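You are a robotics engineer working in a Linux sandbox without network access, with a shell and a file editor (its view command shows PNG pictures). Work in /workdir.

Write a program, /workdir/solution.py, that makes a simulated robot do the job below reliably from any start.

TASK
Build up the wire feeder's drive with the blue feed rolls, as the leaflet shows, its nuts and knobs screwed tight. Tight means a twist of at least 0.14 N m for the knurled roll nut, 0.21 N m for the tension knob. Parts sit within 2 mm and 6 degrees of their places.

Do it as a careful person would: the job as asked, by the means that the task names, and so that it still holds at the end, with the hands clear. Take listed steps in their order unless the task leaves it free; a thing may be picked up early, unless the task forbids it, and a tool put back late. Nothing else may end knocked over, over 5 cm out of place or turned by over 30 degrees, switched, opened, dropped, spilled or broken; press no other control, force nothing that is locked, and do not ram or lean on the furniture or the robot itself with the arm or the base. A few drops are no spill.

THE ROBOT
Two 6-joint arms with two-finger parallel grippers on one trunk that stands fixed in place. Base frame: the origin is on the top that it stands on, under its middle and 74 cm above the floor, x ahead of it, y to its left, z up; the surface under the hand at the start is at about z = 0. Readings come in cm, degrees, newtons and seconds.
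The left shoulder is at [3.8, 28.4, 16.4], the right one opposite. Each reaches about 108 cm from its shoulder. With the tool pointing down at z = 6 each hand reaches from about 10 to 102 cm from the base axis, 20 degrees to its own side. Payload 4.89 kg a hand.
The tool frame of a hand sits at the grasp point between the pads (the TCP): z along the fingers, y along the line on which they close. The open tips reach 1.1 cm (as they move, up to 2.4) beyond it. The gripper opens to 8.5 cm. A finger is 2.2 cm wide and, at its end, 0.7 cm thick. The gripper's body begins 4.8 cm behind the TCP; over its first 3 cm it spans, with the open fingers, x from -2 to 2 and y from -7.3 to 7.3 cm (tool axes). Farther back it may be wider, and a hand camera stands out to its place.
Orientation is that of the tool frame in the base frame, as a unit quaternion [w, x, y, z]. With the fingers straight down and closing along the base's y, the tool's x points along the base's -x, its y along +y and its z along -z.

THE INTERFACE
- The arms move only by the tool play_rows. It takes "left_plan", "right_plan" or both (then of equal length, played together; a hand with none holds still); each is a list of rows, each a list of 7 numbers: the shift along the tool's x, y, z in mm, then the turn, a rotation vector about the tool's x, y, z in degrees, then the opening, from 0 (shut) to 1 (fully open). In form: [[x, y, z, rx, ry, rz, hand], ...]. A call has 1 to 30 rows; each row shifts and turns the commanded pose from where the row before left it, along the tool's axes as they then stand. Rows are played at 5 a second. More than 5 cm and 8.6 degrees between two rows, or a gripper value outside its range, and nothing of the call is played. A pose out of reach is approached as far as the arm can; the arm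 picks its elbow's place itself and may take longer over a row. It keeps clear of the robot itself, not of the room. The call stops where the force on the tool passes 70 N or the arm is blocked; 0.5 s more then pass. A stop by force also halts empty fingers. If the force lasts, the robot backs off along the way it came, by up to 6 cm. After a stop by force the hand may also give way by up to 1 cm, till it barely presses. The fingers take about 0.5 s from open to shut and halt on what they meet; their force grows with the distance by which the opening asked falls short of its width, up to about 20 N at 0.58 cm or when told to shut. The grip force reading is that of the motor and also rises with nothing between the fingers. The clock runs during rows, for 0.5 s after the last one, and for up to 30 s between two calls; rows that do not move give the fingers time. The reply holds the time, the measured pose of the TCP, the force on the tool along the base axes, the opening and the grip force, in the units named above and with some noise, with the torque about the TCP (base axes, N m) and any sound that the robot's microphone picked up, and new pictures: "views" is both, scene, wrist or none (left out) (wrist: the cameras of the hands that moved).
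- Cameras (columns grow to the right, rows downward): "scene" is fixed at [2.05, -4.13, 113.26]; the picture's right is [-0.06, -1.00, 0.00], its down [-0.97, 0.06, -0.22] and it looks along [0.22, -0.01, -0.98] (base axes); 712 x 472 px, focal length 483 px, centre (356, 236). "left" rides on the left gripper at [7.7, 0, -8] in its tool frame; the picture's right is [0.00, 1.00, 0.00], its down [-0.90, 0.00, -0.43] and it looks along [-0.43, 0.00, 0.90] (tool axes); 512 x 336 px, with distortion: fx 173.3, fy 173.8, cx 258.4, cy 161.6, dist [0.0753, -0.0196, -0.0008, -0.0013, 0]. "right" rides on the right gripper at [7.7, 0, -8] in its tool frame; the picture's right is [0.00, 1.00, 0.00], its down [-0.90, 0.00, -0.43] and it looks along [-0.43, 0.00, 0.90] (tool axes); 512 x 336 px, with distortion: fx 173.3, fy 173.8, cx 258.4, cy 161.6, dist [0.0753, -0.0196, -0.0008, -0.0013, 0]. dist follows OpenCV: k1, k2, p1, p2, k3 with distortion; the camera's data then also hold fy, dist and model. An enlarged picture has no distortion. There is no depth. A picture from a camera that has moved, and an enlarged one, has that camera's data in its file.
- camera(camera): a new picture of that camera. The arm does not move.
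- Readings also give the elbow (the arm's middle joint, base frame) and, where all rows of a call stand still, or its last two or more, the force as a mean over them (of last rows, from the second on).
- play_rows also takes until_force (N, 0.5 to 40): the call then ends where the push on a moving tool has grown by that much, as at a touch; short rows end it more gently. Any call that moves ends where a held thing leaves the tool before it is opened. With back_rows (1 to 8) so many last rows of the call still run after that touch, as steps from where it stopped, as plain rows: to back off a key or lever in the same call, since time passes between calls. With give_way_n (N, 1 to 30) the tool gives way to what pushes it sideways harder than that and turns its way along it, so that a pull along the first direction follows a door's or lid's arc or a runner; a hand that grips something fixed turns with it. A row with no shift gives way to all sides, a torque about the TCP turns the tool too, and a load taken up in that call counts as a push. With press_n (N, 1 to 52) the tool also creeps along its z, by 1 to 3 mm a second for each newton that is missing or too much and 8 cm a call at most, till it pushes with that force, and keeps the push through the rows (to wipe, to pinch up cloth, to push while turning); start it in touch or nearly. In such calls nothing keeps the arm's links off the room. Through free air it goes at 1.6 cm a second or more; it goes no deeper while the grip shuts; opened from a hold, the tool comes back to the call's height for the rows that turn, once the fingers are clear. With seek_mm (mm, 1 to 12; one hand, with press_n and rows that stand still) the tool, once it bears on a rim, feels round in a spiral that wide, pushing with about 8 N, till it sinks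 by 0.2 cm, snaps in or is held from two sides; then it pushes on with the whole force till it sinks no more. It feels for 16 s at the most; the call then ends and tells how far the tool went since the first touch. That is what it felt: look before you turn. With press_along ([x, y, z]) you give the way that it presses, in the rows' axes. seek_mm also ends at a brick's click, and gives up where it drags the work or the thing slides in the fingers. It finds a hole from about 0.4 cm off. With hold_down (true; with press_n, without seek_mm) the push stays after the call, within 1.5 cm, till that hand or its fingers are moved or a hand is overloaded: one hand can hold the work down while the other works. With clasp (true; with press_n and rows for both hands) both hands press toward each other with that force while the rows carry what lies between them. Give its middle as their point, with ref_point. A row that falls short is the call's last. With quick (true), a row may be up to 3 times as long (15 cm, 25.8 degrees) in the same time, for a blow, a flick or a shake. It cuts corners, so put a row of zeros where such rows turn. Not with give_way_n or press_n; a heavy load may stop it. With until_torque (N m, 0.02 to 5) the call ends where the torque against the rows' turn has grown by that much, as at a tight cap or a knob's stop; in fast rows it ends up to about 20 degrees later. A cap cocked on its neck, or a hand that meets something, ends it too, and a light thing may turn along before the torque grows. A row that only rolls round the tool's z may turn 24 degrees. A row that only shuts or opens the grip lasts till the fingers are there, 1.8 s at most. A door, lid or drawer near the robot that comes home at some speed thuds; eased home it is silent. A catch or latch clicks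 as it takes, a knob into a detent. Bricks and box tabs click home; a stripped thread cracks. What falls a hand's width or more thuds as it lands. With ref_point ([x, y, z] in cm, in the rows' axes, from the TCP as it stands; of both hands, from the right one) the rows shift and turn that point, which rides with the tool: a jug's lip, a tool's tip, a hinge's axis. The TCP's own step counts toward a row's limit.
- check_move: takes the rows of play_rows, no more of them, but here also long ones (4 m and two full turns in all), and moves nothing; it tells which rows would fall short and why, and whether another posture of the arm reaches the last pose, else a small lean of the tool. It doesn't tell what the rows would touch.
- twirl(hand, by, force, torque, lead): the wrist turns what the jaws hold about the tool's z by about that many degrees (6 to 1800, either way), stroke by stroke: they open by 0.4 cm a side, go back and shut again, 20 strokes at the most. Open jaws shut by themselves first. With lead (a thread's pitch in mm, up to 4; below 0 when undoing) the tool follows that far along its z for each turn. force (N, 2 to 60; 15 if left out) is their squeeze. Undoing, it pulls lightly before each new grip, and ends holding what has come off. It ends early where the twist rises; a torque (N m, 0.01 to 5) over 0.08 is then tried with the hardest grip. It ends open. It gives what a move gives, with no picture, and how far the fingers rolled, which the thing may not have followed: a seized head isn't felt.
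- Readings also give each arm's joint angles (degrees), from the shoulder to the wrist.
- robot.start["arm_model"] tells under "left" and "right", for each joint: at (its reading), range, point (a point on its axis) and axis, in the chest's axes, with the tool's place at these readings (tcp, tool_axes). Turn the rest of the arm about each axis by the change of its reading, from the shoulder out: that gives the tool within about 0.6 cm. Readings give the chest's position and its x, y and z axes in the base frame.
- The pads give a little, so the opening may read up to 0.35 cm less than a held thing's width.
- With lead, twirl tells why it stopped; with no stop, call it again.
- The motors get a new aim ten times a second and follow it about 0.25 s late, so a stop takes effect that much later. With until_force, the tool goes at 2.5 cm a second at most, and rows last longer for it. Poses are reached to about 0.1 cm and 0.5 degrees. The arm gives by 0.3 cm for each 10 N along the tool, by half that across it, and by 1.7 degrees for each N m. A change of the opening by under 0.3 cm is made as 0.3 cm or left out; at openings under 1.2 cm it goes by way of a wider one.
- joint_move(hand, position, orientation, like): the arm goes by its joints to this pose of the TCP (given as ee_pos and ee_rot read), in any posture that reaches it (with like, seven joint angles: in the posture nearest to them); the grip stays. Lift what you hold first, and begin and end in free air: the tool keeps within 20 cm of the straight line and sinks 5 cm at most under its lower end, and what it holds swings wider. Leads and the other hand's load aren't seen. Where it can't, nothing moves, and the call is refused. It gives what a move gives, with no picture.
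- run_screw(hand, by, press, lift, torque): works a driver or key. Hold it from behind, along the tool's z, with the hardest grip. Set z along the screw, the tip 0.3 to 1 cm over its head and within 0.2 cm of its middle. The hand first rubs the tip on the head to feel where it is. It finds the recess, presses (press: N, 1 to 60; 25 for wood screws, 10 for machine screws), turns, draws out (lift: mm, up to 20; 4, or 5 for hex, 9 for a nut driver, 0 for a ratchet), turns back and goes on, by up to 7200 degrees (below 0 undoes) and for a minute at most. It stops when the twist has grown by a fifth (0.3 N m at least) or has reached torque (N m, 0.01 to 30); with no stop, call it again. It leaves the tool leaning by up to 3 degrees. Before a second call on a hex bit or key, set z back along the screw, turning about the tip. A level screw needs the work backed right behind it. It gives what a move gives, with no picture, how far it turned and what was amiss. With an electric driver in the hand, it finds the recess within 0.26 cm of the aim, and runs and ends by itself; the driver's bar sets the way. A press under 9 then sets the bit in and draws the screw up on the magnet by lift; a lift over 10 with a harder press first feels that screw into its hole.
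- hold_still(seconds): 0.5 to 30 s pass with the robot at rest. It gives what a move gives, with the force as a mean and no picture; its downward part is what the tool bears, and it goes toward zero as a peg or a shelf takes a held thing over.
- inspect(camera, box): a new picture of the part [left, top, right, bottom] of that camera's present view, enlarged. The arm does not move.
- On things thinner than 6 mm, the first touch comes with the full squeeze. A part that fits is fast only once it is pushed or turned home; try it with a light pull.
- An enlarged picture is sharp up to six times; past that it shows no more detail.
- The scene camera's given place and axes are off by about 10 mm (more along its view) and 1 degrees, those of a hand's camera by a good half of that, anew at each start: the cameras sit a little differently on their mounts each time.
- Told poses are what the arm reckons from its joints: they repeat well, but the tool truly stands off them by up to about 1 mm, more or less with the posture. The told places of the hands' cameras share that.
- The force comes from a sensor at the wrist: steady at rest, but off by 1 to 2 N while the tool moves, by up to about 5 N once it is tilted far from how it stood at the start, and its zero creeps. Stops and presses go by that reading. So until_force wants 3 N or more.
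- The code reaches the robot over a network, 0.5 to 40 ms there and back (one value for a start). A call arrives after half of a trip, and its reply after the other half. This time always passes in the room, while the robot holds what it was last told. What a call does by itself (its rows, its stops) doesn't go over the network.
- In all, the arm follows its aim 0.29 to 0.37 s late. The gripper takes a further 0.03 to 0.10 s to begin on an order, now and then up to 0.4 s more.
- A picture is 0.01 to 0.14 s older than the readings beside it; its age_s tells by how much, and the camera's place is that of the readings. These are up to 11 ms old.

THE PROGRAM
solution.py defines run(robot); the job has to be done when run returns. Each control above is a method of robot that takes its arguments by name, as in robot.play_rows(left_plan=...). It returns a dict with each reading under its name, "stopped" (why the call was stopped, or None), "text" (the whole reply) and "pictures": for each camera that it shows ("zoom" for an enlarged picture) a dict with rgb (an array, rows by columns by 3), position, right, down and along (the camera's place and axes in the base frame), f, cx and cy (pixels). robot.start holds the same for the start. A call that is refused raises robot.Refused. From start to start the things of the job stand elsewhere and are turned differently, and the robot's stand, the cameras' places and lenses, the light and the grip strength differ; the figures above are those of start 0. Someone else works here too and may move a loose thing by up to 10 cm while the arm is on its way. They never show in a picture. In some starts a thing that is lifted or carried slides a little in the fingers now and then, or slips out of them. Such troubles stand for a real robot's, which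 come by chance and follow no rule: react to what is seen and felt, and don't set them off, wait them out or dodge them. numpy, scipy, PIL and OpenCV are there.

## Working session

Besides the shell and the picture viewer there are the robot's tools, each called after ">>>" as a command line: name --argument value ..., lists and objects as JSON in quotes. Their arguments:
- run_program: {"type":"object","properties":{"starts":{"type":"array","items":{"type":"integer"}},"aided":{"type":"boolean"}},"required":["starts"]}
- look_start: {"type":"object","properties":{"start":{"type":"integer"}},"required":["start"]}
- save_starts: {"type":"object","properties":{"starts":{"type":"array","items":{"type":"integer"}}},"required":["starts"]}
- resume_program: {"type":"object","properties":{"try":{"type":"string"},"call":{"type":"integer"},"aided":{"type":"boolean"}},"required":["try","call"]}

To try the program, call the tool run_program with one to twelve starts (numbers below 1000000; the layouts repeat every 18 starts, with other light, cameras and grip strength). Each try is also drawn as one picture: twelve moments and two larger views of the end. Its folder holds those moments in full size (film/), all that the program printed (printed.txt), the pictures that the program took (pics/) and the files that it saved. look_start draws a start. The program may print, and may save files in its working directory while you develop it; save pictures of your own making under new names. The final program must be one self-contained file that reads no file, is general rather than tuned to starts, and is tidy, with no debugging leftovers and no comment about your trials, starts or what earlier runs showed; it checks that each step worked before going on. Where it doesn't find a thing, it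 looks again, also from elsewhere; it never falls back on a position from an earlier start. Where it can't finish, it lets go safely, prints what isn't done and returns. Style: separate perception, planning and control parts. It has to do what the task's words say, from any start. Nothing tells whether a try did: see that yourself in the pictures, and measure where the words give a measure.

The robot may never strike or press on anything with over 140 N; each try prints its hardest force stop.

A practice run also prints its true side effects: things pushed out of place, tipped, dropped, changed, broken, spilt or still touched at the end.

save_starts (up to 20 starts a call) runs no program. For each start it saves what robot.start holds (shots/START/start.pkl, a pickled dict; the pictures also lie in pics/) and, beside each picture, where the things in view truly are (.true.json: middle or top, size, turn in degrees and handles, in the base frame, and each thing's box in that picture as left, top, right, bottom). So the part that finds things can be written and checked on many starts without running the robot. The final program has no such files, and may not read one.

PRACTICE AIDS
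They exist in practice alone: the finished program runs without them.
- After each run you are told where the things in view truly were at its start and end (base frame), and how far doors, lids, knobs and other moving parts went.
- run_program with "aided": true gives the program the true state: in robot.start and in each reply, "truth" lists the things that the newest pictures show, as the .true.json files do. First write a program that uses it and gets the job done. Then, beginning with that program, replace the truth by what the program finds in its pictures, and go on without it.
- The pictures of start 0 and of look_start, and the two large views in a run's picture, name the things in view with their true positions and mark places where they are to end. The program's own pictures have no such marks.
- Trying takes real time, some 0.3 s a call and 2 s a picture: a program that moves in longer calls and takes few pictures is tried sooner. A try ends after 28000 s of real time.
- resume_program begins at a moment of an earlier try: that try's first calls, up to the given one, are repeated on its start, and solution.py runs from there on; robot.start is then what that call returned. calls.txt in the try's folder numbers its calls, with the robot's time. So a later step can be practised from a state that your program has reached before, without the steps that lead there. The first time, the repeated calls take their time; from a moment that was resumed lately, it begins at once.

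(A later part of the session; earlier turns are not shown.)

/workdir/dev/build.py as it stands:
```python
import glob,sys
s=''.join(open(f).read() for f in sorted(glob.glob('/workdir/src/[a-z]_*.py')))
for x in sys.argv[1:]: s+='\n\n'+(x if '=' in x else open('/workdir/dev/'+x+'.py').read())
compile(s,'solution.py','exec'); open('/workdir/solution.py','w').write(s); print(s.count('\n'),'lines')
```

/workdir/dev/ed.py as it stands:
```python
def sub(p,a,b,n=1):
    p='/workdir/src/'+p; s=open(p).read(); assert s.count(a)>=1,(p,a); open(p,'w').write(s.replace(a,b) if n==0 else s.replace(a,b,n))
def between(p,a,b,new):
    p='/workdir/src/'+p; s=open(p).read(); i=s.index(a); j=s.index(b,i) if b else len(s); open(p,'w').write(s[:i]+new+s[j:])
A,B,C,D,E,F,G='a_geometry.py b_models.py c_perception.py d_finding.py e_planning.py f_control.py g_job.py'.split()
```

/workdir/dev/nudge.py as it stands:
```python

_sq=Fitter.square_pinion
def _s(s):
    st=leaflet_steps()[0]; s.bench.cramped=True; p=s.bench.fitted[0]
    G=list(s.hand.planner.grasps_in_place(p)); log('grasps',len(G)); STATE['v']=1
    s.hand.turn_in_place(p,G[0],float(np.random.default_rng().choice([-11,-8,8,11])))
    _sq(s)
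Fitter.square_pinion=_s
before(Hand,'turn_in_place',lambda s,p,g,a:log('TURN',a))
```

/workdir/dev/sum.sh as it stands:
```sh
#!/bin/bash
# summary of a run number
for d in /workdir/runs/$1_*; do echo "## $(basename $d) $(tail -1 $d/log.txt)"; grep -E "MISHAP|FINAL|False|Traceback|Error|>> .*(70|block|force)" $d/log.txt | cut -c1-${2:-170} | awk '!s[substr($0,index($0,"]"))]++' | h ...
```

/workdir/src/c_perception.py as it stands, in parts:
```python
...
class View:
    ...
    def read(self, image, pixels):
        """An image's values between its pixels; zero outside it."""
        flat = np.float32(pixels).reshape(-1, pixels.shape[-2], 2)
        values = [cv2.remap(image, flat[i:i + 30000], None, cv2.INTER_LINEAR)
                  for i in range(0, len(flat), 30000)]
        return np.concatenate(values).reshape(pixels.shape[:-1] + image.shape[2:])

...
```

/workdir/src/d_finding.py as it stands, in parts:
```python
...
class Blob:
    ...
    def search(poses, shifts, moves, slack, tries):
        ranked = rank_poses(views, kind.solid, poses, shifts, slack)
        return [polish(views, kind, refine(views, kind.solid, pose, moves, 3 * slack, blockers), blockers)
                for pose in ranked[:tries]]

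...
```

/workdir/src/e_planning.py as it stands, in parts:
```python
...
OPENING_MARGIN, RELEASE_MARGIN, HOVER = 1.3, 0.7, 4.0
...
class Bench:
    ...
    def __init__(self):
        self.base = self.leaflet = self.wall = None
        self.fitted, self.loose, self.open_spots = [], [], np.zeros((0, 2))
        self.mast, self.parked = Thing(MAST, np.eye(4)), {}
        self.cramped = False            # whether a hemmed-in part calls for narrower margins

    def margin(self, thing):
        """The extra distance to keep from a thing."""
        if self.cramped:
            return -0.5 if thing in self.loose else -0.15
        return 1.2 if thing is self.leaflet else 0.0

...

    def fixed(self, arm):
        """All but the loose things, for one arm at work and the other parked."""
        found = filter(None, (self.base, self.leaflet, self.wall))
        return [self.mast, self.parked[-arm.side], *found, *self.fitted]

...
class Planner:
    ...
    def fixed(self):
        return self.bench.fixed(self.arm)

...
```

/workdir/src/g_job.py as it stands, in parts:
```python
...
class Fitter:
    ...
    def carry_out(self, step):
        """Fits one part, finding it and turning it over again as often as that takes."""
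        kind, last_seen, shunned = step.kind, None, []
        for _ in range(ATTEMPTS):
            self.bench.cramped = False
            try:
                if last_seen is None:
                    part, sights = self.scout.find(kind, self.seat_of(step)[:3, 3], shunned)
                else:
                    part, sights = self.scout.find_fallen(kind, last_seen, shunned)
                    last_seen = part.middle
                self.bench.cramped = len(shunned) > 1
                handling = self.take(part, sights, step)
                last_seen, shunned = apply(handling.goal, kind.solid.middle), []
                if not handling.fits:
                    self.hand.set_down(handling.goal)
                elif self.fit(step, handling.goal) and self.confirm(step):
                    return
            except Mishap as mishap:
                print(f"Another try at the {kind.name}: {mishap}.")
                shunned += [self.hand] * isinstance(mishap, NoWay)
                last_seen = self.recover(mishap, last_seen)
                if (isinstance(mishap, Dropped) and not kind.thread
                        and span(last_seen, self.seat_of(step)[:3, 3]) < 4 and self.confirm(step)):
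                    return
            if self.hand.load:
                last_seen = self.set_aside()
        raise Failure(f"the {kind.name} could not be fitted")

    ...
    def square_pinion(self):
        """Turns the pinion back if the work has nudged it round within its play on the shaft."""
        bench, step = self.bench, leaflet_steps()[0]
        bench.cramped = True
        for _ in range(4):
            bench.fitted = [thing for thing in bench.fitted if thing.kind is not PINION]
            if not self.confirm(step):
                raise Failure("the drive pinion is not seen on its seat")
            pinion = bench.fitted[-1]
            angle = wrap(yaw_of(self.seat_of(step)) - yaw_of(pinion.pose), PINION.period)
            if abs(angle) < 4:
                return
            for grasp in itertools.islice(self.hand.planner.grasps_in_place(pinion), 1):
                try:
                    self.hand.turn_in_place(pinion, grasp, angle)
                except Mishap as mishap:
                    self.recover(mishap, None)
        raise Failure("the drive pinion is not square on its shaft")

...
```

```bash
cd /workdir; cat src/c_perception.py
```

```text
# ======================================================================================
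# Perception
# ======================================================================================

CAMERA_PLACE = np.array([7.7, 0.0, -8.0])
CAMERA_AXES = np.array([[0, 1, 0], [-0.9025, 0, -0.4305], [-0.4305, 0, 0.9025]])
FRAME, FOCAL, CENTRE = np.array([512, 336]), 173.5, np.array([258.4, 161.6])


def grown(mask, pixels):
    return cv2.dilate(np.uint8(mask), np.ones((2 * round(pixels) + 1,) * 2, np.uint8)) > 0


class Camera:
    """What is learnt about a hand camera: how it sits on its mount, and the bench's tint in it."""

    def __init__(self):
        self.mount = np.eye(4)
        self.tint = None


class View:
    """An enlarged, hence undistorted, picture of a hand camera."""

    def __init__(self, picture, camera, blockers=()):
        self.rgb, self.camera, self.blockers = picture["rgb"], camera, list(blockers)
        self.focal, self.centre = picture["f"], np.array([picture["cx"], picture["cy"]]) - 0.5
        left, _, right = np.linalg.svd(np.c_[picture["right"], picture["down"], picture["along"]])
        self.told = shift(*picture["position"])
        self.told[:3, :3] = left @ right
        self.size = np.array(self.rgb.shape[1::-1])

    @property
    def pose(self):
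        return self.told @ self.camera.mount

    @property
    def eye(self):
        return self.pose[:3, 3]

    def project(self, points):
        local = apply(inverse(self.pose), points)
        return self.centre + self.focal * local[..., :2] / np.maximum(local[..., 2:], 0.1)

    def on_level(self, pixels, z):
        """Where the rays through pixels meet a height."""
        rays = level((np.reshape(pixels, (-1, 2)) - self.centre) / self.focal, 1) @ self.pose[:3, :3].T
        return self.eye + rays * (z - self.eye[2]) / np.minimum(rays[:, 2:], -1e-3)

    def scale(self, point):
        """Pixels per cm at a point."""
        return self.focal / max(apply(inverse(self.pose), point)[2], 0.1)

    def shows(self, pixels, margin=2):
        return np.all((pixels >= margin) & (pixels < self.size - margin), -1)

    def index(self, point):
        """The row and the column at which a point shows."""
        return tuple(np.clip(self.project(point), 0, self.size - 1).astype(int)[::-1])

    def read(self, image, pixels):
        """An image's values between its pixels; zero outside it."""
        flat = np.float32(pixels).reshape(-1, pixels.shape[-2], 2)
        values = [cv2.remap(image, flat[i:i + 30000], None, cv2.INTER_LINEAR)
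                  for i in range(0, len(flat), 30000)]
        return np.concatenate(values).reshape(pixels.shape[:-1] + image.shape[2:])

    def smooth(self):
        return cv2.GaussianBlur(np.float32(self.rgb), (0, 0), 1.0) + 1

    def light(self):
        return self.smooth.mean(2)

    def chroma(self):
        image = cv2.GaussianBlur(self.smooth, (0, 0), 1.2)
        return np.log(image[..., [0, 2]] / image[..., [1]])

    def slopes(self):
        """The edges' energy, and their direction as a vector of twice the angle."""
        image = np.sqrt(self.smooth + 8)
        dx, dy = (cv2.Sobel(image, cv2.CV_32F, *order) for order in ((1, 0), (0, 1)))
        energy = np.sum(dx * dx + dy * dy, 2)
        doubled = np.dstack([np.sum(dx * dx - dy * dy, 2), np.sum(2 * dx * dy, 2)])
        return energy, doubled

    def ridges(self):
        """Edge directions at a strength that peaks on an edge and hardly depends on its contrast."""
        energy, doubled = self.slopes
        floor = 5 * np.percentile(energy, 35) + 0.5
        return doubled / (0.6 * cv2.GaussianBlur(energy, (0, 0), 2.5) + 0.6 * energy + floor)[..., None]

    def widened(self):
        return {0: self.ridges}

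    def wide_ridges(self, blur):
        """The ridges widened by some pixels, for matching what is not yet exactly in place."""
        blur = round(blur * 2) / 2
        if blur not in self.widened:
            self.widened[blur] = cv2.GaussianBlur(self.ridges, (0, 0), blur) * math.hypot(1, blur / 1.5)
        return self.widened[blur]

    def colours(self):
        """Masks of the colours that tell things apart, judged against the bench nearby."""
        tinge = self.chroma - self.camera.tint
        weight = np.float32((np.linalg.norm(tinge, axis=2) < 0.06) & (self.light > 35))[::4, ::4, None]
        spread = 0.9 * self.scale(self.on_level(self.size / 2, 0)[0])
        layers = np.dstack([tinge, self.light, np.ones_like(self.light)])[::4, ::4] * weight
        total = cv2.GaussianBlur(np.float32(layers), (0, 0), spread)
        total += 1e-3 * np.array([0, 0, np.median(self.light), 1], np.float32)
        usual = cv2.resize(total[..., :3] / total[..., 3:], tuple(map(int, self.size)))
        red, blue = np.moveaxis(tinge - usual[..., :2], 2, 0)
        ratio = self.light / usual[..., 2]
        masks = {"blue": (blue > 0.25) & (blue - red > 0.3), "red": (red > 0.5) & (blue > -0.3),
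                 "yellow": (blue < -0.4) & (red > 0.1)}
        plain = ~(masks["blue"] | masks["red"] | masks["yellow"])
        masks["dark"] = plain & (ratio < 0.56)
        masks["pale"] = plain & (ratio > 0.8) & ((np.hypot(red, blue) > 0.075) | (ratio > 1.25))
        masks["bench"] = (np.hypot(red, blue) < 0.055) & (ratio > 0.56) & (ratio < 1.25)
        masks["plain"] = plain & ~masks["bench"]
        return masks

    def cover(self, things, grow=0):
        """The mask of what things hide."""
        mask = np.zeros(self.rgb.shape[:2], np.uint8)
        for thing in things:
            for prism in thing.solid.body:
                corners = apply(thing.pose, prism.corners)
                depths = apply(inverse(self.pose), corners)[:, 2:] - 2
                ahead = depths[:, 0] > 0
                if ahead.any():
                    shares = (depths[ahead] / (depths[ahead] - depths[~ahead].T))[..., None]
                    cuts = corners[ahead, None] * (1 - shares) + corners[~ahead] * shares
                    pixels = self.project(np.vstack([corners[ahead], cuts.reshape(-1, 3)]))
                    cv2.fillConvexPoly(mask, cv2.convexHull(np.int32(np.round(pixels))), 1)
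        return grown(mask, grow)

    def edges(self, solid, pose, blockers=()):
        """A solid's visible edge points in its own frame, and their normals in the picture."""
        points, directions = solid.edges(apply(inverse(pose), self.eye))
        world = apply(pose, points)
        pixels = self.project(world)
        along = self.project(apply(pose, points + 0.01 * directions)) - pixels
        length = np.linalg.norm(along, axis=1) / (0.01 * self.scale(pose[:3, 3]))
        shown = self.shows(pixels) & (length > 0.3)
        for thing in (*self.blockers, *blockers):
            shown &= ~thing.hides(world, self.eye)
        return points[shown], unit(along[shown]) @ [[0, 1], [-1, 0]]


def bench_tint(views):
    """The commonest colour, which is the bench's."""
    chroma = np.vstack([v.chroma[::4, ::4][(v.light[::4, ::4] > 50) & (v.rgb[::4, ::4].max(2) < 245)]
                        for v in views])
    tint = np.median(chroma, 0)
    for reach in (0.1, 0.06, 0.04, 0.04):
        tint = np.median(chroma[np.linalg.norm(chroma - tint, axis=1) < reach], 0)
    return tint


def doubled(normals):
    return np.c_[normals[:, 0] ** 2 - normals[:, 1] ** 2, 2 * normals[:, 0] * normals[:, 1]]


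def agreement(views, solid, pose, shifts=np.zeros((1, 3)), slack=0.0, blockers=(), most=10000):
    """How well a solid's edges match the pictures, for a pose moved by each of the shifts."""
    total, count = np.zeros(len(shifts)), 0
    for view in views:
        points, normals = view.edges(solid, pose, blockers)
        if len(points):
            keep = np.unique(np.linspace(0, len(points) - 1, min(most, len(points))).astype(int))
            pixels = view.project(apply(pose, points[keep]) + shifts[:, None])
            found = view.read(view.wide_ridges(slack * view.scale(pose[:3, 3])), pixels)
            total += np.einsum("spk,pk->s", found, doubled(normals[keep])) * len(points) / len(keep)
            count += len(points)
    return total / (count + 10)


def nearest_edges(view, pixels, normals, reach):
    """How far along each normal the best edge lies, and how good it is."""
    steps = around(reach + 1, 0.5)
    line = pixels[:, None] + steps[:, None] * normals[:, None]
    strength = np.einsum("psk,pk->ps", view.read(view.slopes[1], line), doubled(normals))
    strength = np.sqrt(np.maximum(strength, 0))
    peaks = (strength[:, 1:-1] >= strength[:, :-2]) & (strength[:, 1:-1] > strength[:, 2:])
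    merit = peaks * np.sqrt(strength[:, 1:-1]) * np.exp(-0.5 * (steps[1:-1] / reach) ** 2)
    best, rows = merit.argmax(1) + 1, np.arange(len(pixels))
    before, peak, after = (strength[rows, best + k] for k in (-1, 0, 1))
    offset = steps[best] + 0.25 * (after - before) / (2 * peak - before - after + 1e-6)
    quality = np.sum(view.read(view.ridges, line[rows, best][None])[0] * doubled(normals), 1)
    return np.clip(offset, -reach, reach), np.clip(quality, 0, 1) * (merit.max(1) > 0)


def refine(views, solid, pose, moves, reach=0.15, blockers=()):
    """Moves a solid's edges onto those in the pictures. Each row of `moves` is a way in which it
    may move: a shift and a turn about its middle, in base axes, of about the size expected."""
    moves = np.array(moves, float)

    def moved(start, amounts):
        middle = apply(start, solid.middle)
        return shift(*middle) @ twist(amounts @ moves) @ shift(*-middle) @ start

    for share in (1.0, 0.7, 0.45, 0.3, 0.3):
        slopes, offsets, weights = [], [], []
        nudged = [moved(pose, 0.01 * step) for step in np.eye(len(moves))]
        for view in views:
            points, normals = view.edges(solid, pose, blockers)
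            if len(points) > 5:
                pixels = view.project(apply(pose, points))
                pixel_reach = max(2.0, share * reach * view.scale(pose[:3, 3]))
                offset, quality = nearest_edges(view, pixels, normals, pixel_reach)
                slopes.append(np.stack([np.sum((view.project(apply(other, points)) - pixels) * normals, 1)
                                        for other in nudged], 1) / 0.01 / pixel_reach)
                offsets.append(offset / pixel_reach)
                weights.append(quality)
        if not slopes:
            break
        slope, offset, weight = np.vstack(slopes), np.concatenate(offsets), np.concatenate(weights)
        amounts = np.zeros(len(moves))
        for _ in range(4):
            robust = slope.T * weight / (1 + ((offset - slope @ amounts) / 0.35) ** 2)
            amounts = np.linalg.solve(robust @ slope + 0.3 * np.eye(len(moves)), robust @ offset)
        pose = moved(pose, amounts)
    return pose


FREE = np.diag([0.3, 0.3, 0.3, 8, 8, 8])
FLAT = FREE[[0, 1, 5]]
UPRIGHT = FREE[[0, 1, 2, 5]]
```

```bash
cd /workdir; cat > /tmp/e.py <<'EOF'
exec(open('dev/ed.py').read())
sub(E,'''        self.cramped = False            # whether a hemmed-in part calls for narrower margins
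''','''        self.cramped = 0                # by how many steps a hemmed-in part narrows the margins
''')
between(E,'''        if self.cramped:
            return -0.5''','''    def fixed(self, arm):''','''        if thing is self.leaflet:
            return (1.2, 0.0, 0.0)[self.cramped]
        return ((0.0, -0.5, -0.5) if thing in self.loose else (0.0, -0.15, -0.28))[self.cramped]

    @property
    def opening_margin(self):
        return (OPENING_MARGIN, RELEASE_MARGIN, 0.5)[self.cramped]

''')
sub(G,'self.bench.cramped = False','self.bench.cramped = 0')
sub(G,'self.bench.cramped = len(shunned) > 1','self.bench.cramped = min(2, len(shunned) // 2)')
sub(G,'bench.cramped = True','bench.cramped = 1')
EOF
python3 /tmp/e.py; sed -i 's/cramped=True/cramped=1/' dev/nudge.py; python3 dev/build.py hooks
```

```text
2314 lines
```

>>> run_program --starts '[126,127,128,129,130,131,132,133,134]' --aided true

```text
start 126: the program ran to its end; ended at 1257 s after 912 calls; force stops 0; side effects: none; picture: runs/041_start126/film.png
truly, at the start (base frame, cm): drive pinion middle [44.5, 15.1, 1.2], turned 15.0 degrees; brass wire guide middle [30.9, -32.5, 2.0], turned -113.0 degrees; carrier gear middle [20.3, 5.6, 1.3], turned 46.0 degrees; blue feed roll middle [52.0, 28.6, 0.7], turned 106.0 degrees; pressure arm middle [34.1, 29.8, 1.5], turned 11.0 degrees; carrier gear middle [43.7, -28.6, 1.3], turned 80.0 degrees; blue feed roll middle [29.6, -49.6, 0.7], turned -42.0 degrees; pressure arm middle [45.6, -12.0, 1.5], turned -73.0 degrees; knurled roll nut middle [25.3, 19.9, 0.9], turned -39.0 degrees; tension knob middle [16.1, 23.3, 1.3], turned 2.0 degrees; knurled roll nut middle [18.8, -4.6, 0.9], turned -111.0 degrees; tension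 knob middle [15.1, -18.9, 1.3], turned -85.0 degrees; feeder leaflet middle [62.2, -9.2, 13.3], turned -91.0 degrees; red feed roll middle [33.5, -37.5, 0.7], turned -90.0 degrees
truly, at the end (base frame, cm): drive pinion middle [26.5, -10.0, 6.2], turned 31.0 degrees; brass wire guide middle [31.0, -10.0, 7.0], turned -90.0 degrees; carrier gear middle [29.0, -6.6, 6.3], turned 49.0 degrees; blue feed roll middle [29.0, -6.6, 6.9], turned 102.0 degrees; pressure arm middle [33.8, -13.4, 6.5], turned -90.0 degrees; carrier gear middle [29.0, -13.4, 6.3], turned 69.0 degrees; blue feed roll middle [28.9, -13.4, 6.9], turned -51.0 degrees; pressure arm middle [33.7, -6.6, 6.5], turned -90.0 degrees; knurled roll nut middle [29.0, -13.4, 8.6], turned -29.0 degrees; tension knob middle [35.5, -4.4, 9.2], turned -17.0 degrees; knurled roll nut middle [29.0, -6.6, 8.6], turned -89.0 degrees; tension knob middle [35.5, -15.6, 9.2], turned -44.0 degrees; red feed roll middle [33.5, 17.5, 0.7], turned -90.0 degrees
Another try at the carrier gear: it has slid in the fingers.
Another try at the blue feed roll: it left the fingers.
The drive is built up, with its nuts and knobs tight.

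start 127: the program ran to its end; ended at 1256 s after 923 calls; force stops 0; side effects: none; picture: runs/041_start127/film.png
truly, at the start (base frame, cm): drive pinion middle [37.0, 44.5, 1.2], turned 77.0 degrees; brass wire guide middle [23.0, -16.6, 2.0], turned 103.0 degrees; carrier gear middle [19.4, 33.9, 1.3], turned 18.0 degrees; blue feed roll middle [41.4, 23.1, 0.7], turned -77.0 degrees; pressure arm middle [43.2, -3.5, 1.5], turned -34.0 degrees; carrier gear middle [12.2, 13.4, 1.3], turned -163.0 degrees; blue feed roll middle [14.1, -25.1, 0.7], turned 76.0 degrees; pressure arm middle [32.7, -25.0, 1.5], turned -96.0 degrees; knurled roll nut middle [20.8, 45.8, 0.9], turned 164.0 degrees; tension knob middle [44.0, 46.3, 1.3], turned 77.0 degrees; knurled roll nut middle [56.8, -12.8, 0.9], turned -73.0 degrees; tension knob middle [50.3, -30.7, 1.3], turned -103.0 degrees; feeder leaflet middle [61.5, 17.2, 13.3], turned -89.0 degrees; red feed roll middle [33.5, -17.5, 0.7], turned -90.0 degrees
truly, at the end (base frame, cm): drive pinion middle [26.6, 10.0, 6.2], turned 90.0 degrees; brass wire guide middle [31.0, 10.0, 7.0], turned 90.0 degrees; carrier gear middle [29.0, 6.6, 6.3], turned 25.0 degrees; blue feed roll middle [29.0, 13.4, 6.9], turned -80.0 degrees; pressure arm middle [33.8, 13.4, 6.5], turned -91.0 degrees; carrier gear middle [29.0, 13.4, 6.3], turned -161.0 degrees; blue feed roll middle [29.0, 6.6, 6.9], turned 78.0 degrees; pressure arm middle [33.8, 6.6, 6.5], turned -90.0 degrees; knurled roll nut middle [29.0, 6.6, 8.6], turned 175.0 degrees; tension knob middle [35.5, 15.6, 9.2], turned 49.0 degrees; knurled roll nut middle [29.0, 13.4, 8.6], turned -24.0 degrees; tension knob middle [35.5, 4.4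, 9.2], turned -68.0 degrees; red feed roll middle [33.5, -17.5, 0.7], turned -90.0 degrees
The drive is built up, with its nuts and knobs tight.

start 128: the program ran to its end; ended at 1325 s after 955 calls; force stops 0; side effects: none; picture: runs/041_start128/film.png
truly, at the start (base frame, cm): brass wire guide middle [32.8, -19.4, 2.0], turned 86.0 degrees; carrier gear middle [42.1, 2.0, 1.3], turned 12.0 degrees; blue feed roll middle [34.6, 19.9, 0.7], turned 105.0 degrees; pressure arm middle [29.6, 43.9, 1.5], turned 141.0 degrees; carrier gear middle [48.8, -38.2, 1.3], turned 21.0 degrees; blue feed roll middle [12.6, -22.9, 0.7], turned -7.0 degrees; pressure arm middle [42.3, -18.5, 1.5], turned 130.0 degrees; tension knob middle [58.9, 21.4, 1.3], turned 11.0 degrees; tension knob middle [41.5, -35.0, 1.3], turned 88.0 degrees; feeder leaflet middle [59.8, -5.5, 13.3], turned -84.0 degrees; red feed roll middle [33.5, -27.5, 0.7], turned -90.0 degrees; red feed roll middle [33.5, 27.5, 0.7], turned -90.0 degrees
truly, at the end (base frame, cm): drive pinion middle [26.5, 0.0, 6.2], turned -30.0 degrees; brass wire guide middle [31.0, 0.0, 7.0], turned 90.0 degrees; carrier gear middle [29.0, 3.4, 6.3], turned 20.0 degrees; blue feed roll middle [29.0, 3.5, 6.9], turned 101.0 degrees; pressure arm middle [33.8, -3.5, 6.5], turned -90.0 degrees; carrier gear middle [29.0, -3.4, 6.3], turned 26.0 degrees; blue feed roll middle [29.0, -3.5, 6.9], turned -11.0 degrees; pressure arm middle [33.7, 3.4, 6.5], turned -90.0 degrees; knurled roll nut middle [29.0, 3.4, 8.6], turned -15.0 degrees; tension knob middle [35.5, -5.6, 9.2], turned -37.0 degrees; knurled roll nut middle [29.0, -3.4, 8.6], turned -2.0 degrees; tension knob middle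 [35.5, 5.6, 9.2], turned 113.0 degrees; red feed roll middle [33.5, 27.5, 0.7], turned -90.0 degrees
The drive is built up, with its nuts and knobs tight.

start 129: the program ran to its end; ended at 1266 s after 908 calls; force stops 0; side effects: none; picture: runs/041_start129/film.png
truly, at the start (base frame, cm): drive pinion middle [45.2, -12.5, 1.2], turned 127.0 degrees; brass wire guide middle [16.3, -7.4, 2.0], turned 140.0 degrees; carrier gear middle [17.4, 6.9, 1.3], turned -51.0 degrees; blue feed roll middle [18.7, 21.0, 0.7], turned -177.0 degrees; pressure arm middle [55.7, 19.4, 1.5], turned 89.0 degrees; carrier gear middle [19.8, -41.5, 1.3], turned 57.0 degrees; blue feed roll middle [17.7, -21.0, 0.7], turned 54.0 degrees; pressure arm middle [39.5, -27.2, 1.5], turned -106.0 degrees; knurled roll nut middle [32.8, 34.5, 0.9], turned -133.0 degrees; tension knob middle [32.9, 3.8, 1.3], turned 24.0 degrees; knurled roll nut middle [44.5, -35.6, 0.9], turned 128.0 degrees; tension knob middle [42.3, -45.9, 1.3], turned 173.0 degrees; feeder leaflet middle [60.4, -13.7, 13.3], turned -93.0 degrees; red feed roll middle [33.5, 17.5, 0.7], turned -90.0 degrees; red feed roll middle [33.5, -37.5, 0.7], turned -90.0 degrees
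truly, at the end (base frame, cm): drive pinion middle [26.6, -10.0, 6.2], turned 151.0 degrees; brass wire guide middle [31.0, -10.0, 7.0], turned 90.0 degrees; carrier gear middle [29.0, -6.6, 6.3], turned -56.0 degrees; blue feed roll middle [29.0, -6.6, 6.9], turned -180.0 degrees; pressure arm middle [33.8, -13.4, 6.5], turned -90.0 degrees; carrier gear middle [29.0, -13.4, 6.3], turned 69.0 degrees; blue feed roll middle [28.9, -13.4, 6.9], turned 57.0 degrees; pressure arm middle [33.8, -6.6, 6.5], turned -90.0 degrees; knurled roll nut middle [29.0, -6.6, 8.6], turned -126.0 degrees; tension knob middle [35.5, -4.4, 9.2], turned 103.0 degrees; knurled roll nut middle [29.0, -13.4, 8.6], turned 175.0 degrees; tension knob middle [35.5, -15.6, 9.2], turned -152.0 degrees; red feed roll middle [33.5, -37.5, 0.7], turned -90.0 degrees; feeder leaflet middle [60.4, -13.7, 13.3], turned -93.0 degrees
The drive is built up, with its nuts and knobs tight.

start 130: the program ran to its end; ended at 1246 s after 903 calls; force stops 0; side effects: none; picture: runs/041_start130/film.png
truly, at the start (base frame, cm): drive pinion middle [23.9, 30.4, 1.2], turned -48.0 degrees; brass wire guide middle [45.8, -34.4, 2.0], turned -147.0 degrees; carrier gear middle [35.5, 5.0, 1.3], turned -165.0 degrees; blue feed roll middle [10.2, 18.4, 0.7], turned 96.0 degrees; pressure arm middle [36.4, 24.6, 1.5], turned 164.0 degrees; carrier gear middle [39.9, -27.7, 1.3], turned -9.0 degrees; blue feed roll middle [58.5, -24.6, 0.7], turned 80.0 degrees; pressure arm middle [56.8, -33.6, 1.5], turned 14.0 degrees; knurled roll nut middle [7.9, 7.2, 0.9], turned 114.0 degrees; tension knob middle [34.9, -13.5, 1.3], turned -110.0 degrees; knurled roll nut middle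 [35.4, -40.4, 0.9], turned -68.0 degrees; tension knob middle [26.3, -48.2, 1.3], turned -131.0 degrees; feeder leaflet middle [54.0, 2.4, 13.3], turned -96.0 degrees; red feed roll middle [28.5, -37.5, 0.7], turned -90.0 degrees
truly, at the end (base frame, cm): drive pinion middle [21.5, -10.0, 6.2], turned -30.0 degrees; brass wire guide middle [26.0, -10.0, 7.0], turned -90.0 degrees; carrier gear middle [24.0, -6.6, 6.3], turned -161.0 degrees; blue feed roll middle [24.0, -6.5, 6.9], turned 101.0 degrees; pressure arm middle [28.7, -13.4, 6.5], turned -90.0 degrees; carrier gear middle [24.0, -13.4, 6.3], turned -5.0 degrees; blue feed roll middle [23.9, -13.4, 6.9], turned 78.0 degrees; pressure arm middle [28.7, -6.6, 6.5], turned -90.0 degrees; knurled roll nut middle [24.0, -13.4, 8.6], turned 125.0 degrees; tension knob middle [30.5, -4.4, 9.2], turned -130.0 degrees; knurled roll nut middle [24.0, -6.6, 8.6], turned 15.0 degrees; tension knob middle [30.5, -15.6, 9.2], turned -84.0 degrees; red feed roll middle [28.5, -37.5, 0.7], turned -90.0 degrees
The drive is built up, with its nuts and knobs tight.

start 131: the program ran to its end; ended at 1370 s after 997 calls; force stops 0; side effects: none; picture: runs/041_start131/film.png
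truly, at the start (base frame, cm): drive pinion middle [23.3, 13.9, 1.2], turned -115.0 degrees; carrier gear middle [37.8, 6.4, 1.3], turned -135.0 degrees; blue feed roll middle [36.8, 17.3, 0.7], turned 176.0 degrees; pressure arm middle [11.4, 0.9, 1.5], turned 51.0 degrees; carrier gear middle [11.3, -20.2, 1.3], turned 84.0 degrees; blue feed roll middle [28.8, -21.7, 0.7], turned -174.0 degrees; pressure arm middle [36.2, -46.4, 1.5], turned 97.0 degrees; knurled roll nut middle [35.6, 22.7, 0.9], turned 180.0 degrees; tension knob middle [49.7, 23.1, 1.3], turned -83.0 degrees; knurled roll nut middle [7.1, -6.8, 0.9], turned 134.0 degrees; feeder leaflet middle [54.7, -11.5, 13.3], turned -86.0 degrees; red feed roll middle [28.5, 22.5, 0.7], turned -90.0 degrees
truly, at the end (base frame, cm): drive pinion middle [21.5, -5.0, 6.2], turned -90.0 degrees; brass wire guide middle [26.0, -5.0, 7.0], turned -90.0 degrees; carrier gear middle [24.0, -1.6, 6.3], turned -128.0 degrees; blue feed roll middle [23.9, -1.6, 6.9], turned 163.0 degrees; pressure arm middle [28.7, -1.6, 6.5], turned -90.0 degrees; carrier gear middle [24.0, -8.4, 6.3], turned 73.0 degrees; blue feed roll middle [24.0, -8.4, 6.9], turned -170.0 degrees; pressure arm middle [28.8, -8.4, 6.5], turned -90.0 degrees; knurled roll nut middle [24.0, -1.6, 8.6], turned -163.0 degrees; tension knob middle [30.5, 0.6, 9.2], turned -95.0 degrees; knurled roll nut middle [24.0, -8.4, 8.6], turned 161.0 degrees; tension knob middle [30.5, -10.6, 9.2], turned 101.0 degrees; red feed roll middle [28.5, -32.5, 0.7], turned -90.0 degrees; feeder leaflet middle [54.7, -11.5, 13.3], turned -86.0 degrees
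Another try at the pressure arm: it has slid in the fingers.
The drive is built up, with its nuts and knobs tight.

start 132: the program ran to its end; ended at 1221 s after 898 calls; force stops 0; side effects: none; picture: runs/041_start132/film.png
truly, at the start (base frame, cm): drive pinion middle [15.9, -14.8, 1.2], turned -44.0 degrees; brass wire guide middle [24.5, -23.7, 2.0], turned -157.0 degrees; carrier gear middle [10.3, -6.2, 1.3], turned 138.0 degrees; blue feed roll middle [35.4, 34.9, 0.7], turned -77.0 degrees; pressure arm middle [33.6, 9.5, 1.5], turned 107.0 degrees; blue feed roll middle [7.2, -24.9, 0.7], turned -153.0 degrees; pressure arm middle [52.7, -47.9, 1.5], turned 77.0 degrees; knurled roll nut middle [44.8, 24.1, 0.9], turned -59.0 degrees; tension knob middle [14.9, 4.9, 1.3], turned 129.0 degrees; knurled roll nut middle [16.8, -20.8, 0.9], turned 5.0 degrees; tension knob middle [25.1, -30.2, 1.3], turned -160.0 degrees; feeder leaflet middle [57.9, -4.3, 13.3], turned -88.0 degrees; red feed roll middle [33.5, 17.5, 0.7], turned -90.0 degrees; red feed roll middle [33.5, -37.5, 0.7], turned -90.0 degrees
truly, at the end (base frame, cm): drive pinion middle [26.5, -10.0, 6.2], turned -30.0 degrees; brass wire guide middle [31.0, -9.9, 7.0], turned -90.0 degrees; carrier gear middle [29.0, -13.4, 6.3], turned 130.0 degrees; blue feed roll middle [28.9, -13.4, 6.9], turned -79.0 degrees; pressure arm middle [33.7, -6.5, 6.5], turned -90.0 degrees; carrier gear middle [29.0, -6.6, 6.3], turned 124.0 degrees; blue feed roll middle [29.0, -6.6, 6.9], turned -157.0 degrees; pressure arm middle [33.8, -13.4, 6.5], turned -90.0 degrees; knurled roll nut middle [29.0, -13.4, 8.6], turned -44.0 degrees; tension knob middle [35.5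, -4.4, 9.2], turned 141.0 degrees; knurled roll nut middle [29.0, -6.6, 8.6], turned 43.0 degrees; tension knob middle [35.5, -15.6, 9.2], turned -165.0 degrees; red feed roll middle [33.5, 17.5, 0.7], turned -90.0 degrees
The drive is built up, with its nuts and knobs tight.

start 133: the program ran to its end; ended at 1200 s after 877 calls; force stops 0; side effects: none; picture: runs/041_start133/film.png
truly, at the start (base frame, cm): drive pinion middle [6.4, 9.9, 1.2], turned -139.0 degrees; brass wire guide middle [22.2, 24.5, 2.0], turned -96.0 degrees; carrier gear middle [11.1, -2.6, 1.3], turned -35.0 degrees; blue feed roll middle [40.0, 25.2, 0.7], turned 4.0 degrees; pressure arm middle [37.6, 5.3, 1.5], turned -134.0 degrees; carrier gear middle [36.8, -12.1, 1.3], turned -90.0 degrees; blue feed roll middle [34.2, -30.7, 0.7], turned 167.0 degrees; pressure arm middle [6.5, -15.6, 1.5], turned 83.0 degrees; knurled roll nut middle [2.7, 22.2, 0.9], turned 42.0 degrees; tension knob middle [36.0, 43.1, 1.3], turned 143.0 degrees; knurled roll nut middle [20.1, -12.4, 0.9], turned -114.0 degrees; tension knob middle [13.1, -22.4, 1.3], turned -88.0 degrees; feeder leaflet middle [54.6, -1.2, 13.3], turned -88.0 degrees; red feed roll middle [28.5, -22.5, 0.7], turned -90.0 degrees; red feed roll middle [28.5, 32.5, 0.7], turned -90.0 degrees
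truly, at the end (base frame, cm): drive pinion middle [21.5, 5.0, 6.2], turned -150.0 degrees; brass wire guide middle [26.0, 5.0, 7.0], turned -90.0 degrees; carrier gear middle [24.0, 1.6, 6.3], turned -50.0 degrees; blue feed roll middle [24.0, 8.4, 6.9], turned 14.0 degrees; pressure arm middle [28.8, 8.4, 6.5], turned -91.0 degrees; carrier gear middle [24.0, 8.4, 6.3], turned -101.0 degrees; blue feed roll middle [24.1, 1.6, 6.9], turned 170.0 degrees; pressure arm middle [28.8, 1.6, 6.5], turned -90.0 degrees; knurled roll nut middle [24.0, 1.6, 8.6], turned 56.0 degrees; tension knob middle [30.5, 10.6, 9.2], turned 153.0 degrees; knurled roll nut middle [24.0, 8.4, 8.6], turned -94.0 degrees; tension knob middle [30.5, -0.6, 9.2], turned -41.0 degrees; red feed roll middle [28.5, 32.5, 0.7], turned -90.0 degrees
The drive is built up, with its nuts and knobs tight.

start 134: the program ran to its end; ended at 1257 s after 951 calls; force stops 0; side effects: none; picture: runs/041_start134/film.png
truly, at the start (base frame, cm): drive pinion middle [7.8, 29.5, 1.2], turned -142.0 degrees; brass wire guide middle [30.0, 15.7, 2.0], turned 169.0 degrees; carrier gear middle [39.9, 2.7, 1.3], turned 34.0 degrees; blue feed roll middle [17.1, 24.1, 0.7], turned -79.0 degrees; pressure arm middle [38.7, 14.2, 1.5], turned -116.0 degrees; carrier gear middle [31.0, -40.6, 1.3], turned -176.0 degrees; blue feed roll middle [9.4, -4.3, 0.7], turned -57.0 degrees; pressure arm middle [35.8, -20.7, 1.5], turned 115.0 degrees; knurled roll nut middle [33.5, 35.5, 0.9], turned -51.0 degrees; tension knob middle [34.6, 46.8, 1.3], turned -130.0 degrees; knurled roll nut middle [20.4, -16.4, 0.9], turned 148.0 degrees; tension knob middle [20.7, -23.1, 1.3],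 turned 33.0 degrees; feeder leaflet middle [55.7, 1.5, 13.3], turned -93.0 degrees; red feed roll middle [28.5, 27.5, 0.7], turned -90.0 degrees
truly, at the end (base frame, cm): drive pinion middle [21.6, 0.0, 6.2], turned -150.0 degrees; brass wire guide middle [26.0, 0.0, 7.0], turned 90.0 degrees; carrier gear middle [24.0, 3.4, 6.3], turned 34.0 degrees; blue feed roll middle [24.1, 3.4, 6.9], turned -79.0 degrees; pressure arm middle [28.8, 3.3, 6.5], turned -89.0 degrees; carrier gear middle [24.0, -3.4, 6.3], turned -170.0 degrees; blue feed roll middle [24.1, -3.4, 6.9], turned -57.0 degrees; pressure arm middle [28.8, -3.5, 6.5], turned -90.0 degrees; knurled roll nut middle [24.0, -3.4, 8.6], turned -29.0 degrees; tension knob middle [30.5, 5.6, 9.2], turned -148.0 degrees; knurled roll nut middle [24.0, 3.4, 8.6], turned 178.0 degrees; tension knob middle [30.5, -5.6, 9.2], turned 21.0 degrees; red feed roll middle [28.5, 27.5, 0.7], turned -90.0 degrees
Another try at the pressure arm: it is no longer where it was.
The drive is built up, with its nuts and knobs tight.
```

```bash
cd /workdir; dev/sum.sh 041 170 6; grep -h "tighten" runs/041*/log.txt | awk '{print $5}' | sort -n | uniq -c
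```

```text
## 041_start126 [c911 t1256 cpu45] END
[c227 t241 cpu17] MISHAP Mishap it has slid in the fingers [ 29.07 -13.42  13.25] gap 2.2
[c397 t440 cpu32] MISHAP Dropped it left the fingers [ 39.12 -51.9    5.18] gap 0.0
[c911 t1256 cpu45] FINAL bad 0 | pinion 1, r gear 4, r gear -6,  guide, d roll, d roll, ll nut, ll nut, re arm, re arm, n knob, n knob
## 041_start127 [c922 t1256 cpu51] END
[c185 t184 cpu17]   >> stopped in row 20 (left hand): the force on the tool changed by as much as was asked; the commanded pose now lies on the row's lin head pan, tilt: 
[c416 t447 cpu28]   >> stopped in row 7 (right hand): the force on the tool changed by as much as was asked; the commanded pose now lies on the row's lin head pan, tilt: 
[c421 t460 cpu28]   >> stopped in row 5 (right hand): the force on the tool changed by as much as was asked; the commanded pose now lies on the row's lin head pan, tilt: 
[c529 t642 cpu39]   >> stopped in row 12 (left hand): the force on the tool changed by as much as was asked; the commanded pose now lies on the row's lin head pan, tilt: 
[c563 t680 cpu44]   >> stopped in row 5 (left hand): the force on the tool changed by as much as was asked; the commanded pose now lies on the row's line head pan, tilt: 
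[c568 t691 cpu44]   >> stopped in row 4 (left hand): the force on the tool changed by as much as was asked; the commanded pose now lies on the row's line head pan, tilt: 
## 041_start128 [c954 t1325 cpu66] END
[c954 t1325 cpu66] FINAL bad 0 | pinion 0, r gear 5, r gear -4,  guide, d roll, d roll, ll nut, ll nut, re arm, re arm, n knob, n knob
## 041_start129 [c907 t1266 cpu58] END
[c907 t1266 cpu58] FINAL bad 0 | pinion 1, r gear 4, r gear -6,  guide, d roll, d roll, ll nut, ll nut, re arm, re arm, n knob, n knob
## 041_start130 [c902 t1246 cpu65] END
[c197 t215 cpu16]   >> stopped in row 20 (right hand): the force on the tool changed by as much as was asked; the commanded pose now lies on the row's li head pan, tilt: 
[c340 t365 cpu26]   >> stopped in row 12 (right hand): the force on the tool changed by as much as was asked; the commanded pose now lies on the row's li head pan, tilt: 
[c373 t401 cpu29]   >> stopped in row 14 (right hand): the force on the tool changed by as much as was asked; the commanded pose now lies on the row's li head pan, tilt: 
[c409 t438 cpu30]   >> stopped in row 6 (right hand): the force on the tool changed by as much as was asked; the commanded pose now lies on the row's lin head pan, tilt: 
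[c689 t865 cpu44]   >> stopped in row 7 (right hand): the force on the tool changed by as much as was asked; the commanded pose now lies on the row's lin head pan, tilt: 
[c694 t876 cpu44]   >> stopped in row 5 (right hand): the force on the tool changed by as much as was asked; the commanded pose now lies on the row's lin head pan, tilt: 
## 041_start131 [c996 t1370 cpu83] END
[c611 t757 cpu46] MISHAP Mishap it has slid in the fingers [30.39 -4.45 13.05] gap 2.0
[c614 t763 cpu47] MISHAP Dropped it left the fingers [39.4  24.85  7.12] gap 0.0
[c996 t1370 cpu83] FINAL bad 0 | pinion 0, r gear 7, r gear -2,  guide, d roll, d roll, ll nut, ll nut, re arm, re arm, n knob, n knob
## 041_start132 [c897 t1221 cpu47] END
[c897 t1221 cpu47] FINAL bad 0 | pinion -0, r gear 4, r gear -5,  guide, d roll, d roll, ll nut, ll nut, re arm, re arm, n knob, n knob
## 041_start133 [c876 t1200 cpu45] END
[c876 t1200 cpu45] FINAL bad 0 | pinion -0, r gear 4, r gear -5,  guide, d roll, d roll, ll nut, ll nut, re arm, re arm, n knob, n knob
## 041_start134 [c950 t1257 cpu53] END
[c657 t819 cpu46] MISHAP Mishap it is no longer where it was [ 33.17 -19.     7.33] gap 3.32
[c950 t1257 cpu53] FINAL bad 0 | pinion -0, r gear 4, r gear -5,  guide, d roll, d roll, ll nut, ll nut, re arm, re arm, n knob, n knob
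      1 0.05
      1 0.06
      5 0.20
      8 0.21
      3 0.22
      1 0.23
      1 0.25
      1 0.29
      5 0.30
      2 0.31
      2 0.32
      2 0.33
      1 0.34
      1 0.35
      1 0.36
      1 0.37
      2 0.38
```

```bash
cd /workdir; grep -H "FINAL" runs/041*/log.txt | cut -c1-150; grep -H -B3 -A3 -E "tighten 0.0" runs/041*/log.txt | cut -c6-150; grep -h -E "confirm" runs/041*/log.txt | awk '{print $5, $(NF>0?0:0)}' | awk '{k=$0; sub(/.*\] /,"",k); print $1}' | sort -n | head -8 | tr '\n' ' '; ls runs/041_start126
```

```text
runs/041_start126/log.txt:[c911 t1256 cpu45] FINAL bad 0 | pinion 1, r gear 4, r gear -6,  guide, d roll, d roll, ll nut, ll nut, re arm, re arm, n kn
runs/041_start127/log.txt:[c922 t1256 cpu51] FINAL bad 0 | pinion -0, r gear 4, r gear -5,  guide, d roll, d roll, ll nut, ll nut, re arm, re arm, n k
runs/041_start128/log.txt:[c954 t1325 cpu66] FINAL bad 0 | pinion 0, r gear 5, r gear -4,  guide, d roll, d roll, ll nut, ll nut, re arm, re arm, n kn
runs/041_start129/log.txt:[c907 t1266 cpu58] FINAL bad 0 | pinion 1, r gear 4, r gear -6,  guide, d roll, d roll, ll nut, ll nut, re arm, re arm, n kn
runs/041_start130/log.txt:[c902 t1246 cpu65] FINAL bad 0 | pinion 0, r gear 4, r gear -5,  guide, d roll, d roll, ll nut, ll nut, re arm, re arm, n kn
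runs/041_start131/log.txt:[c996 t1370 cpu83] FINAL bad 0 | pinion 0, r gear 7, r gear -2,  guide, d roll, d roll, ll nut, ll nut, re arm, re arm, n kn
runs/041_start132/log.txt:[c897 t1221 cpu47] FINAL bad 0 | pinion -0, r gear 4, r gear -5,  guide, d roll, d roll, ll nut, ll nut, re arm, re arm, n k
runs/041_start133/log.txt:[c876 t1200 cpu45] FINAL bad 0 | pinion -0, r gear 4, r gear -5,  guide, d roll, d roll, ll nut, ll nut, re arm, re arm, n k
runs/041_start134/log.txt:[c950 t1257 cpu53] FINAL bad 0 | pinion -0, r gear 4, r gear -5,  guide, d roll, d roll, ll nut, ll nut, re arm, re arm, n k
041_start134/log.txt-[c719 t883 cpu50]   slide 0.000 tension knob at [30.53  5.54 10.89] tilt 0 yaw 52.2 | true d[ 0.03 -0.06 -0.01] tilt 0 yaw -
041_start134/log.txt-[c728 t900 cpu50]   thread True [ 0.02  0.06 -0.12] F [1.3, 4.6, -2.7]
041_start134/log.txt-[c752 t956 cpu50]   stroke stop roll 83 z 11.64
041_start134/log.txt:[c763 t972 cpu50]   tighten 0.06 zero -0.02 roll 50
041_start134/log.txt-[c775 t997 cpu50]   stroke stop roll 12 z 11.60
041_start134/log.txt:[c800 t1032 cpu50]   tighten 0.05 zero 0.00 roll -63
041_start134/log.txt-[c812 t1059 cpu50]   stroke stop roll 34 z 11.60
041_start134/log.txt-[c824 t1076 cpu50]   tighten 0.38 zero -0.01 roll 9
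041_start134/log.txt-[c839 t1085 cpu51]   confirm 0.71 [-0.01  0.02 -0.07] tension knob at [30.56  5.54  9.17] tilt 0 yaw 32.4 | true d[ 0.06 -0.
0.60 0.61 0.62 0.62 0.63 0.64 0.64 0.64 calls.txt
dump.pkl
film
film.png
log.txt
pics
printed.txt
solution.py
```

```bash
cd /workdir; cat > /tmp/z.py <<'EOF'
import re,glob,sys
for f in sorted(glob.glob('/workdir/runs/%s*/log.txt'%sys.argv[1])):
    out=[]
    for l in open(f):
        m=re.search(r'confirm .* (knurled roll nut|tension knob) at \[([^\]]*)\].*true d\[([^\]]*)\]',l)
        if m: out.append('%s %.2f'%(m[1][-3:],float(m[2].split()[2])-float(m[3].split()[2])))
    print(f.split('/')[-2],out)
EOF
python3 /tmp/z.py 041; grep -E "^(7[2-9][0-9]|8[0-3][0-9])" runs/041_start134/calls.txt | head -3 | cut -c1-200
```

```text
041_start126 ['nut 8.60', 'nut 8.60', 'nob 9.20', 'nob 9.20']
041_start127 ['nut 8.60', 'nut 8.60', 'nob 9.20', 'nob 9.20']
041_start128 ['nut 8.60', 'nut 8.60', 'nob 9.20', 'nob 9.20']
041_start129 ['nut 8.60', 'nut 8.60', 'nob 9.20', 'nob 9.20']
041_start130 ['nut 8.60', 'nut 8.60', 'nob 9.20', 'nob 9.20']
041_start131 ['nut 8.60', 'nut 8.60', 'nob 9.20', 'nob 9.20']
041_start132 ['nut 8.60', 'nut 8.60', 'nob 9.20', 'nob 9.20']
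041_start133 ['nut 8.60', 'nut 8.60', 'nob 9.20', 'nob 9.20']
041_start134 ['nut 8.60', 'nut 8.60', 'nob 9.20', 'nob 9.20']
720 884.2 s play_rows
721 885.0 s play_rows
722 886.4 s play_rows
```

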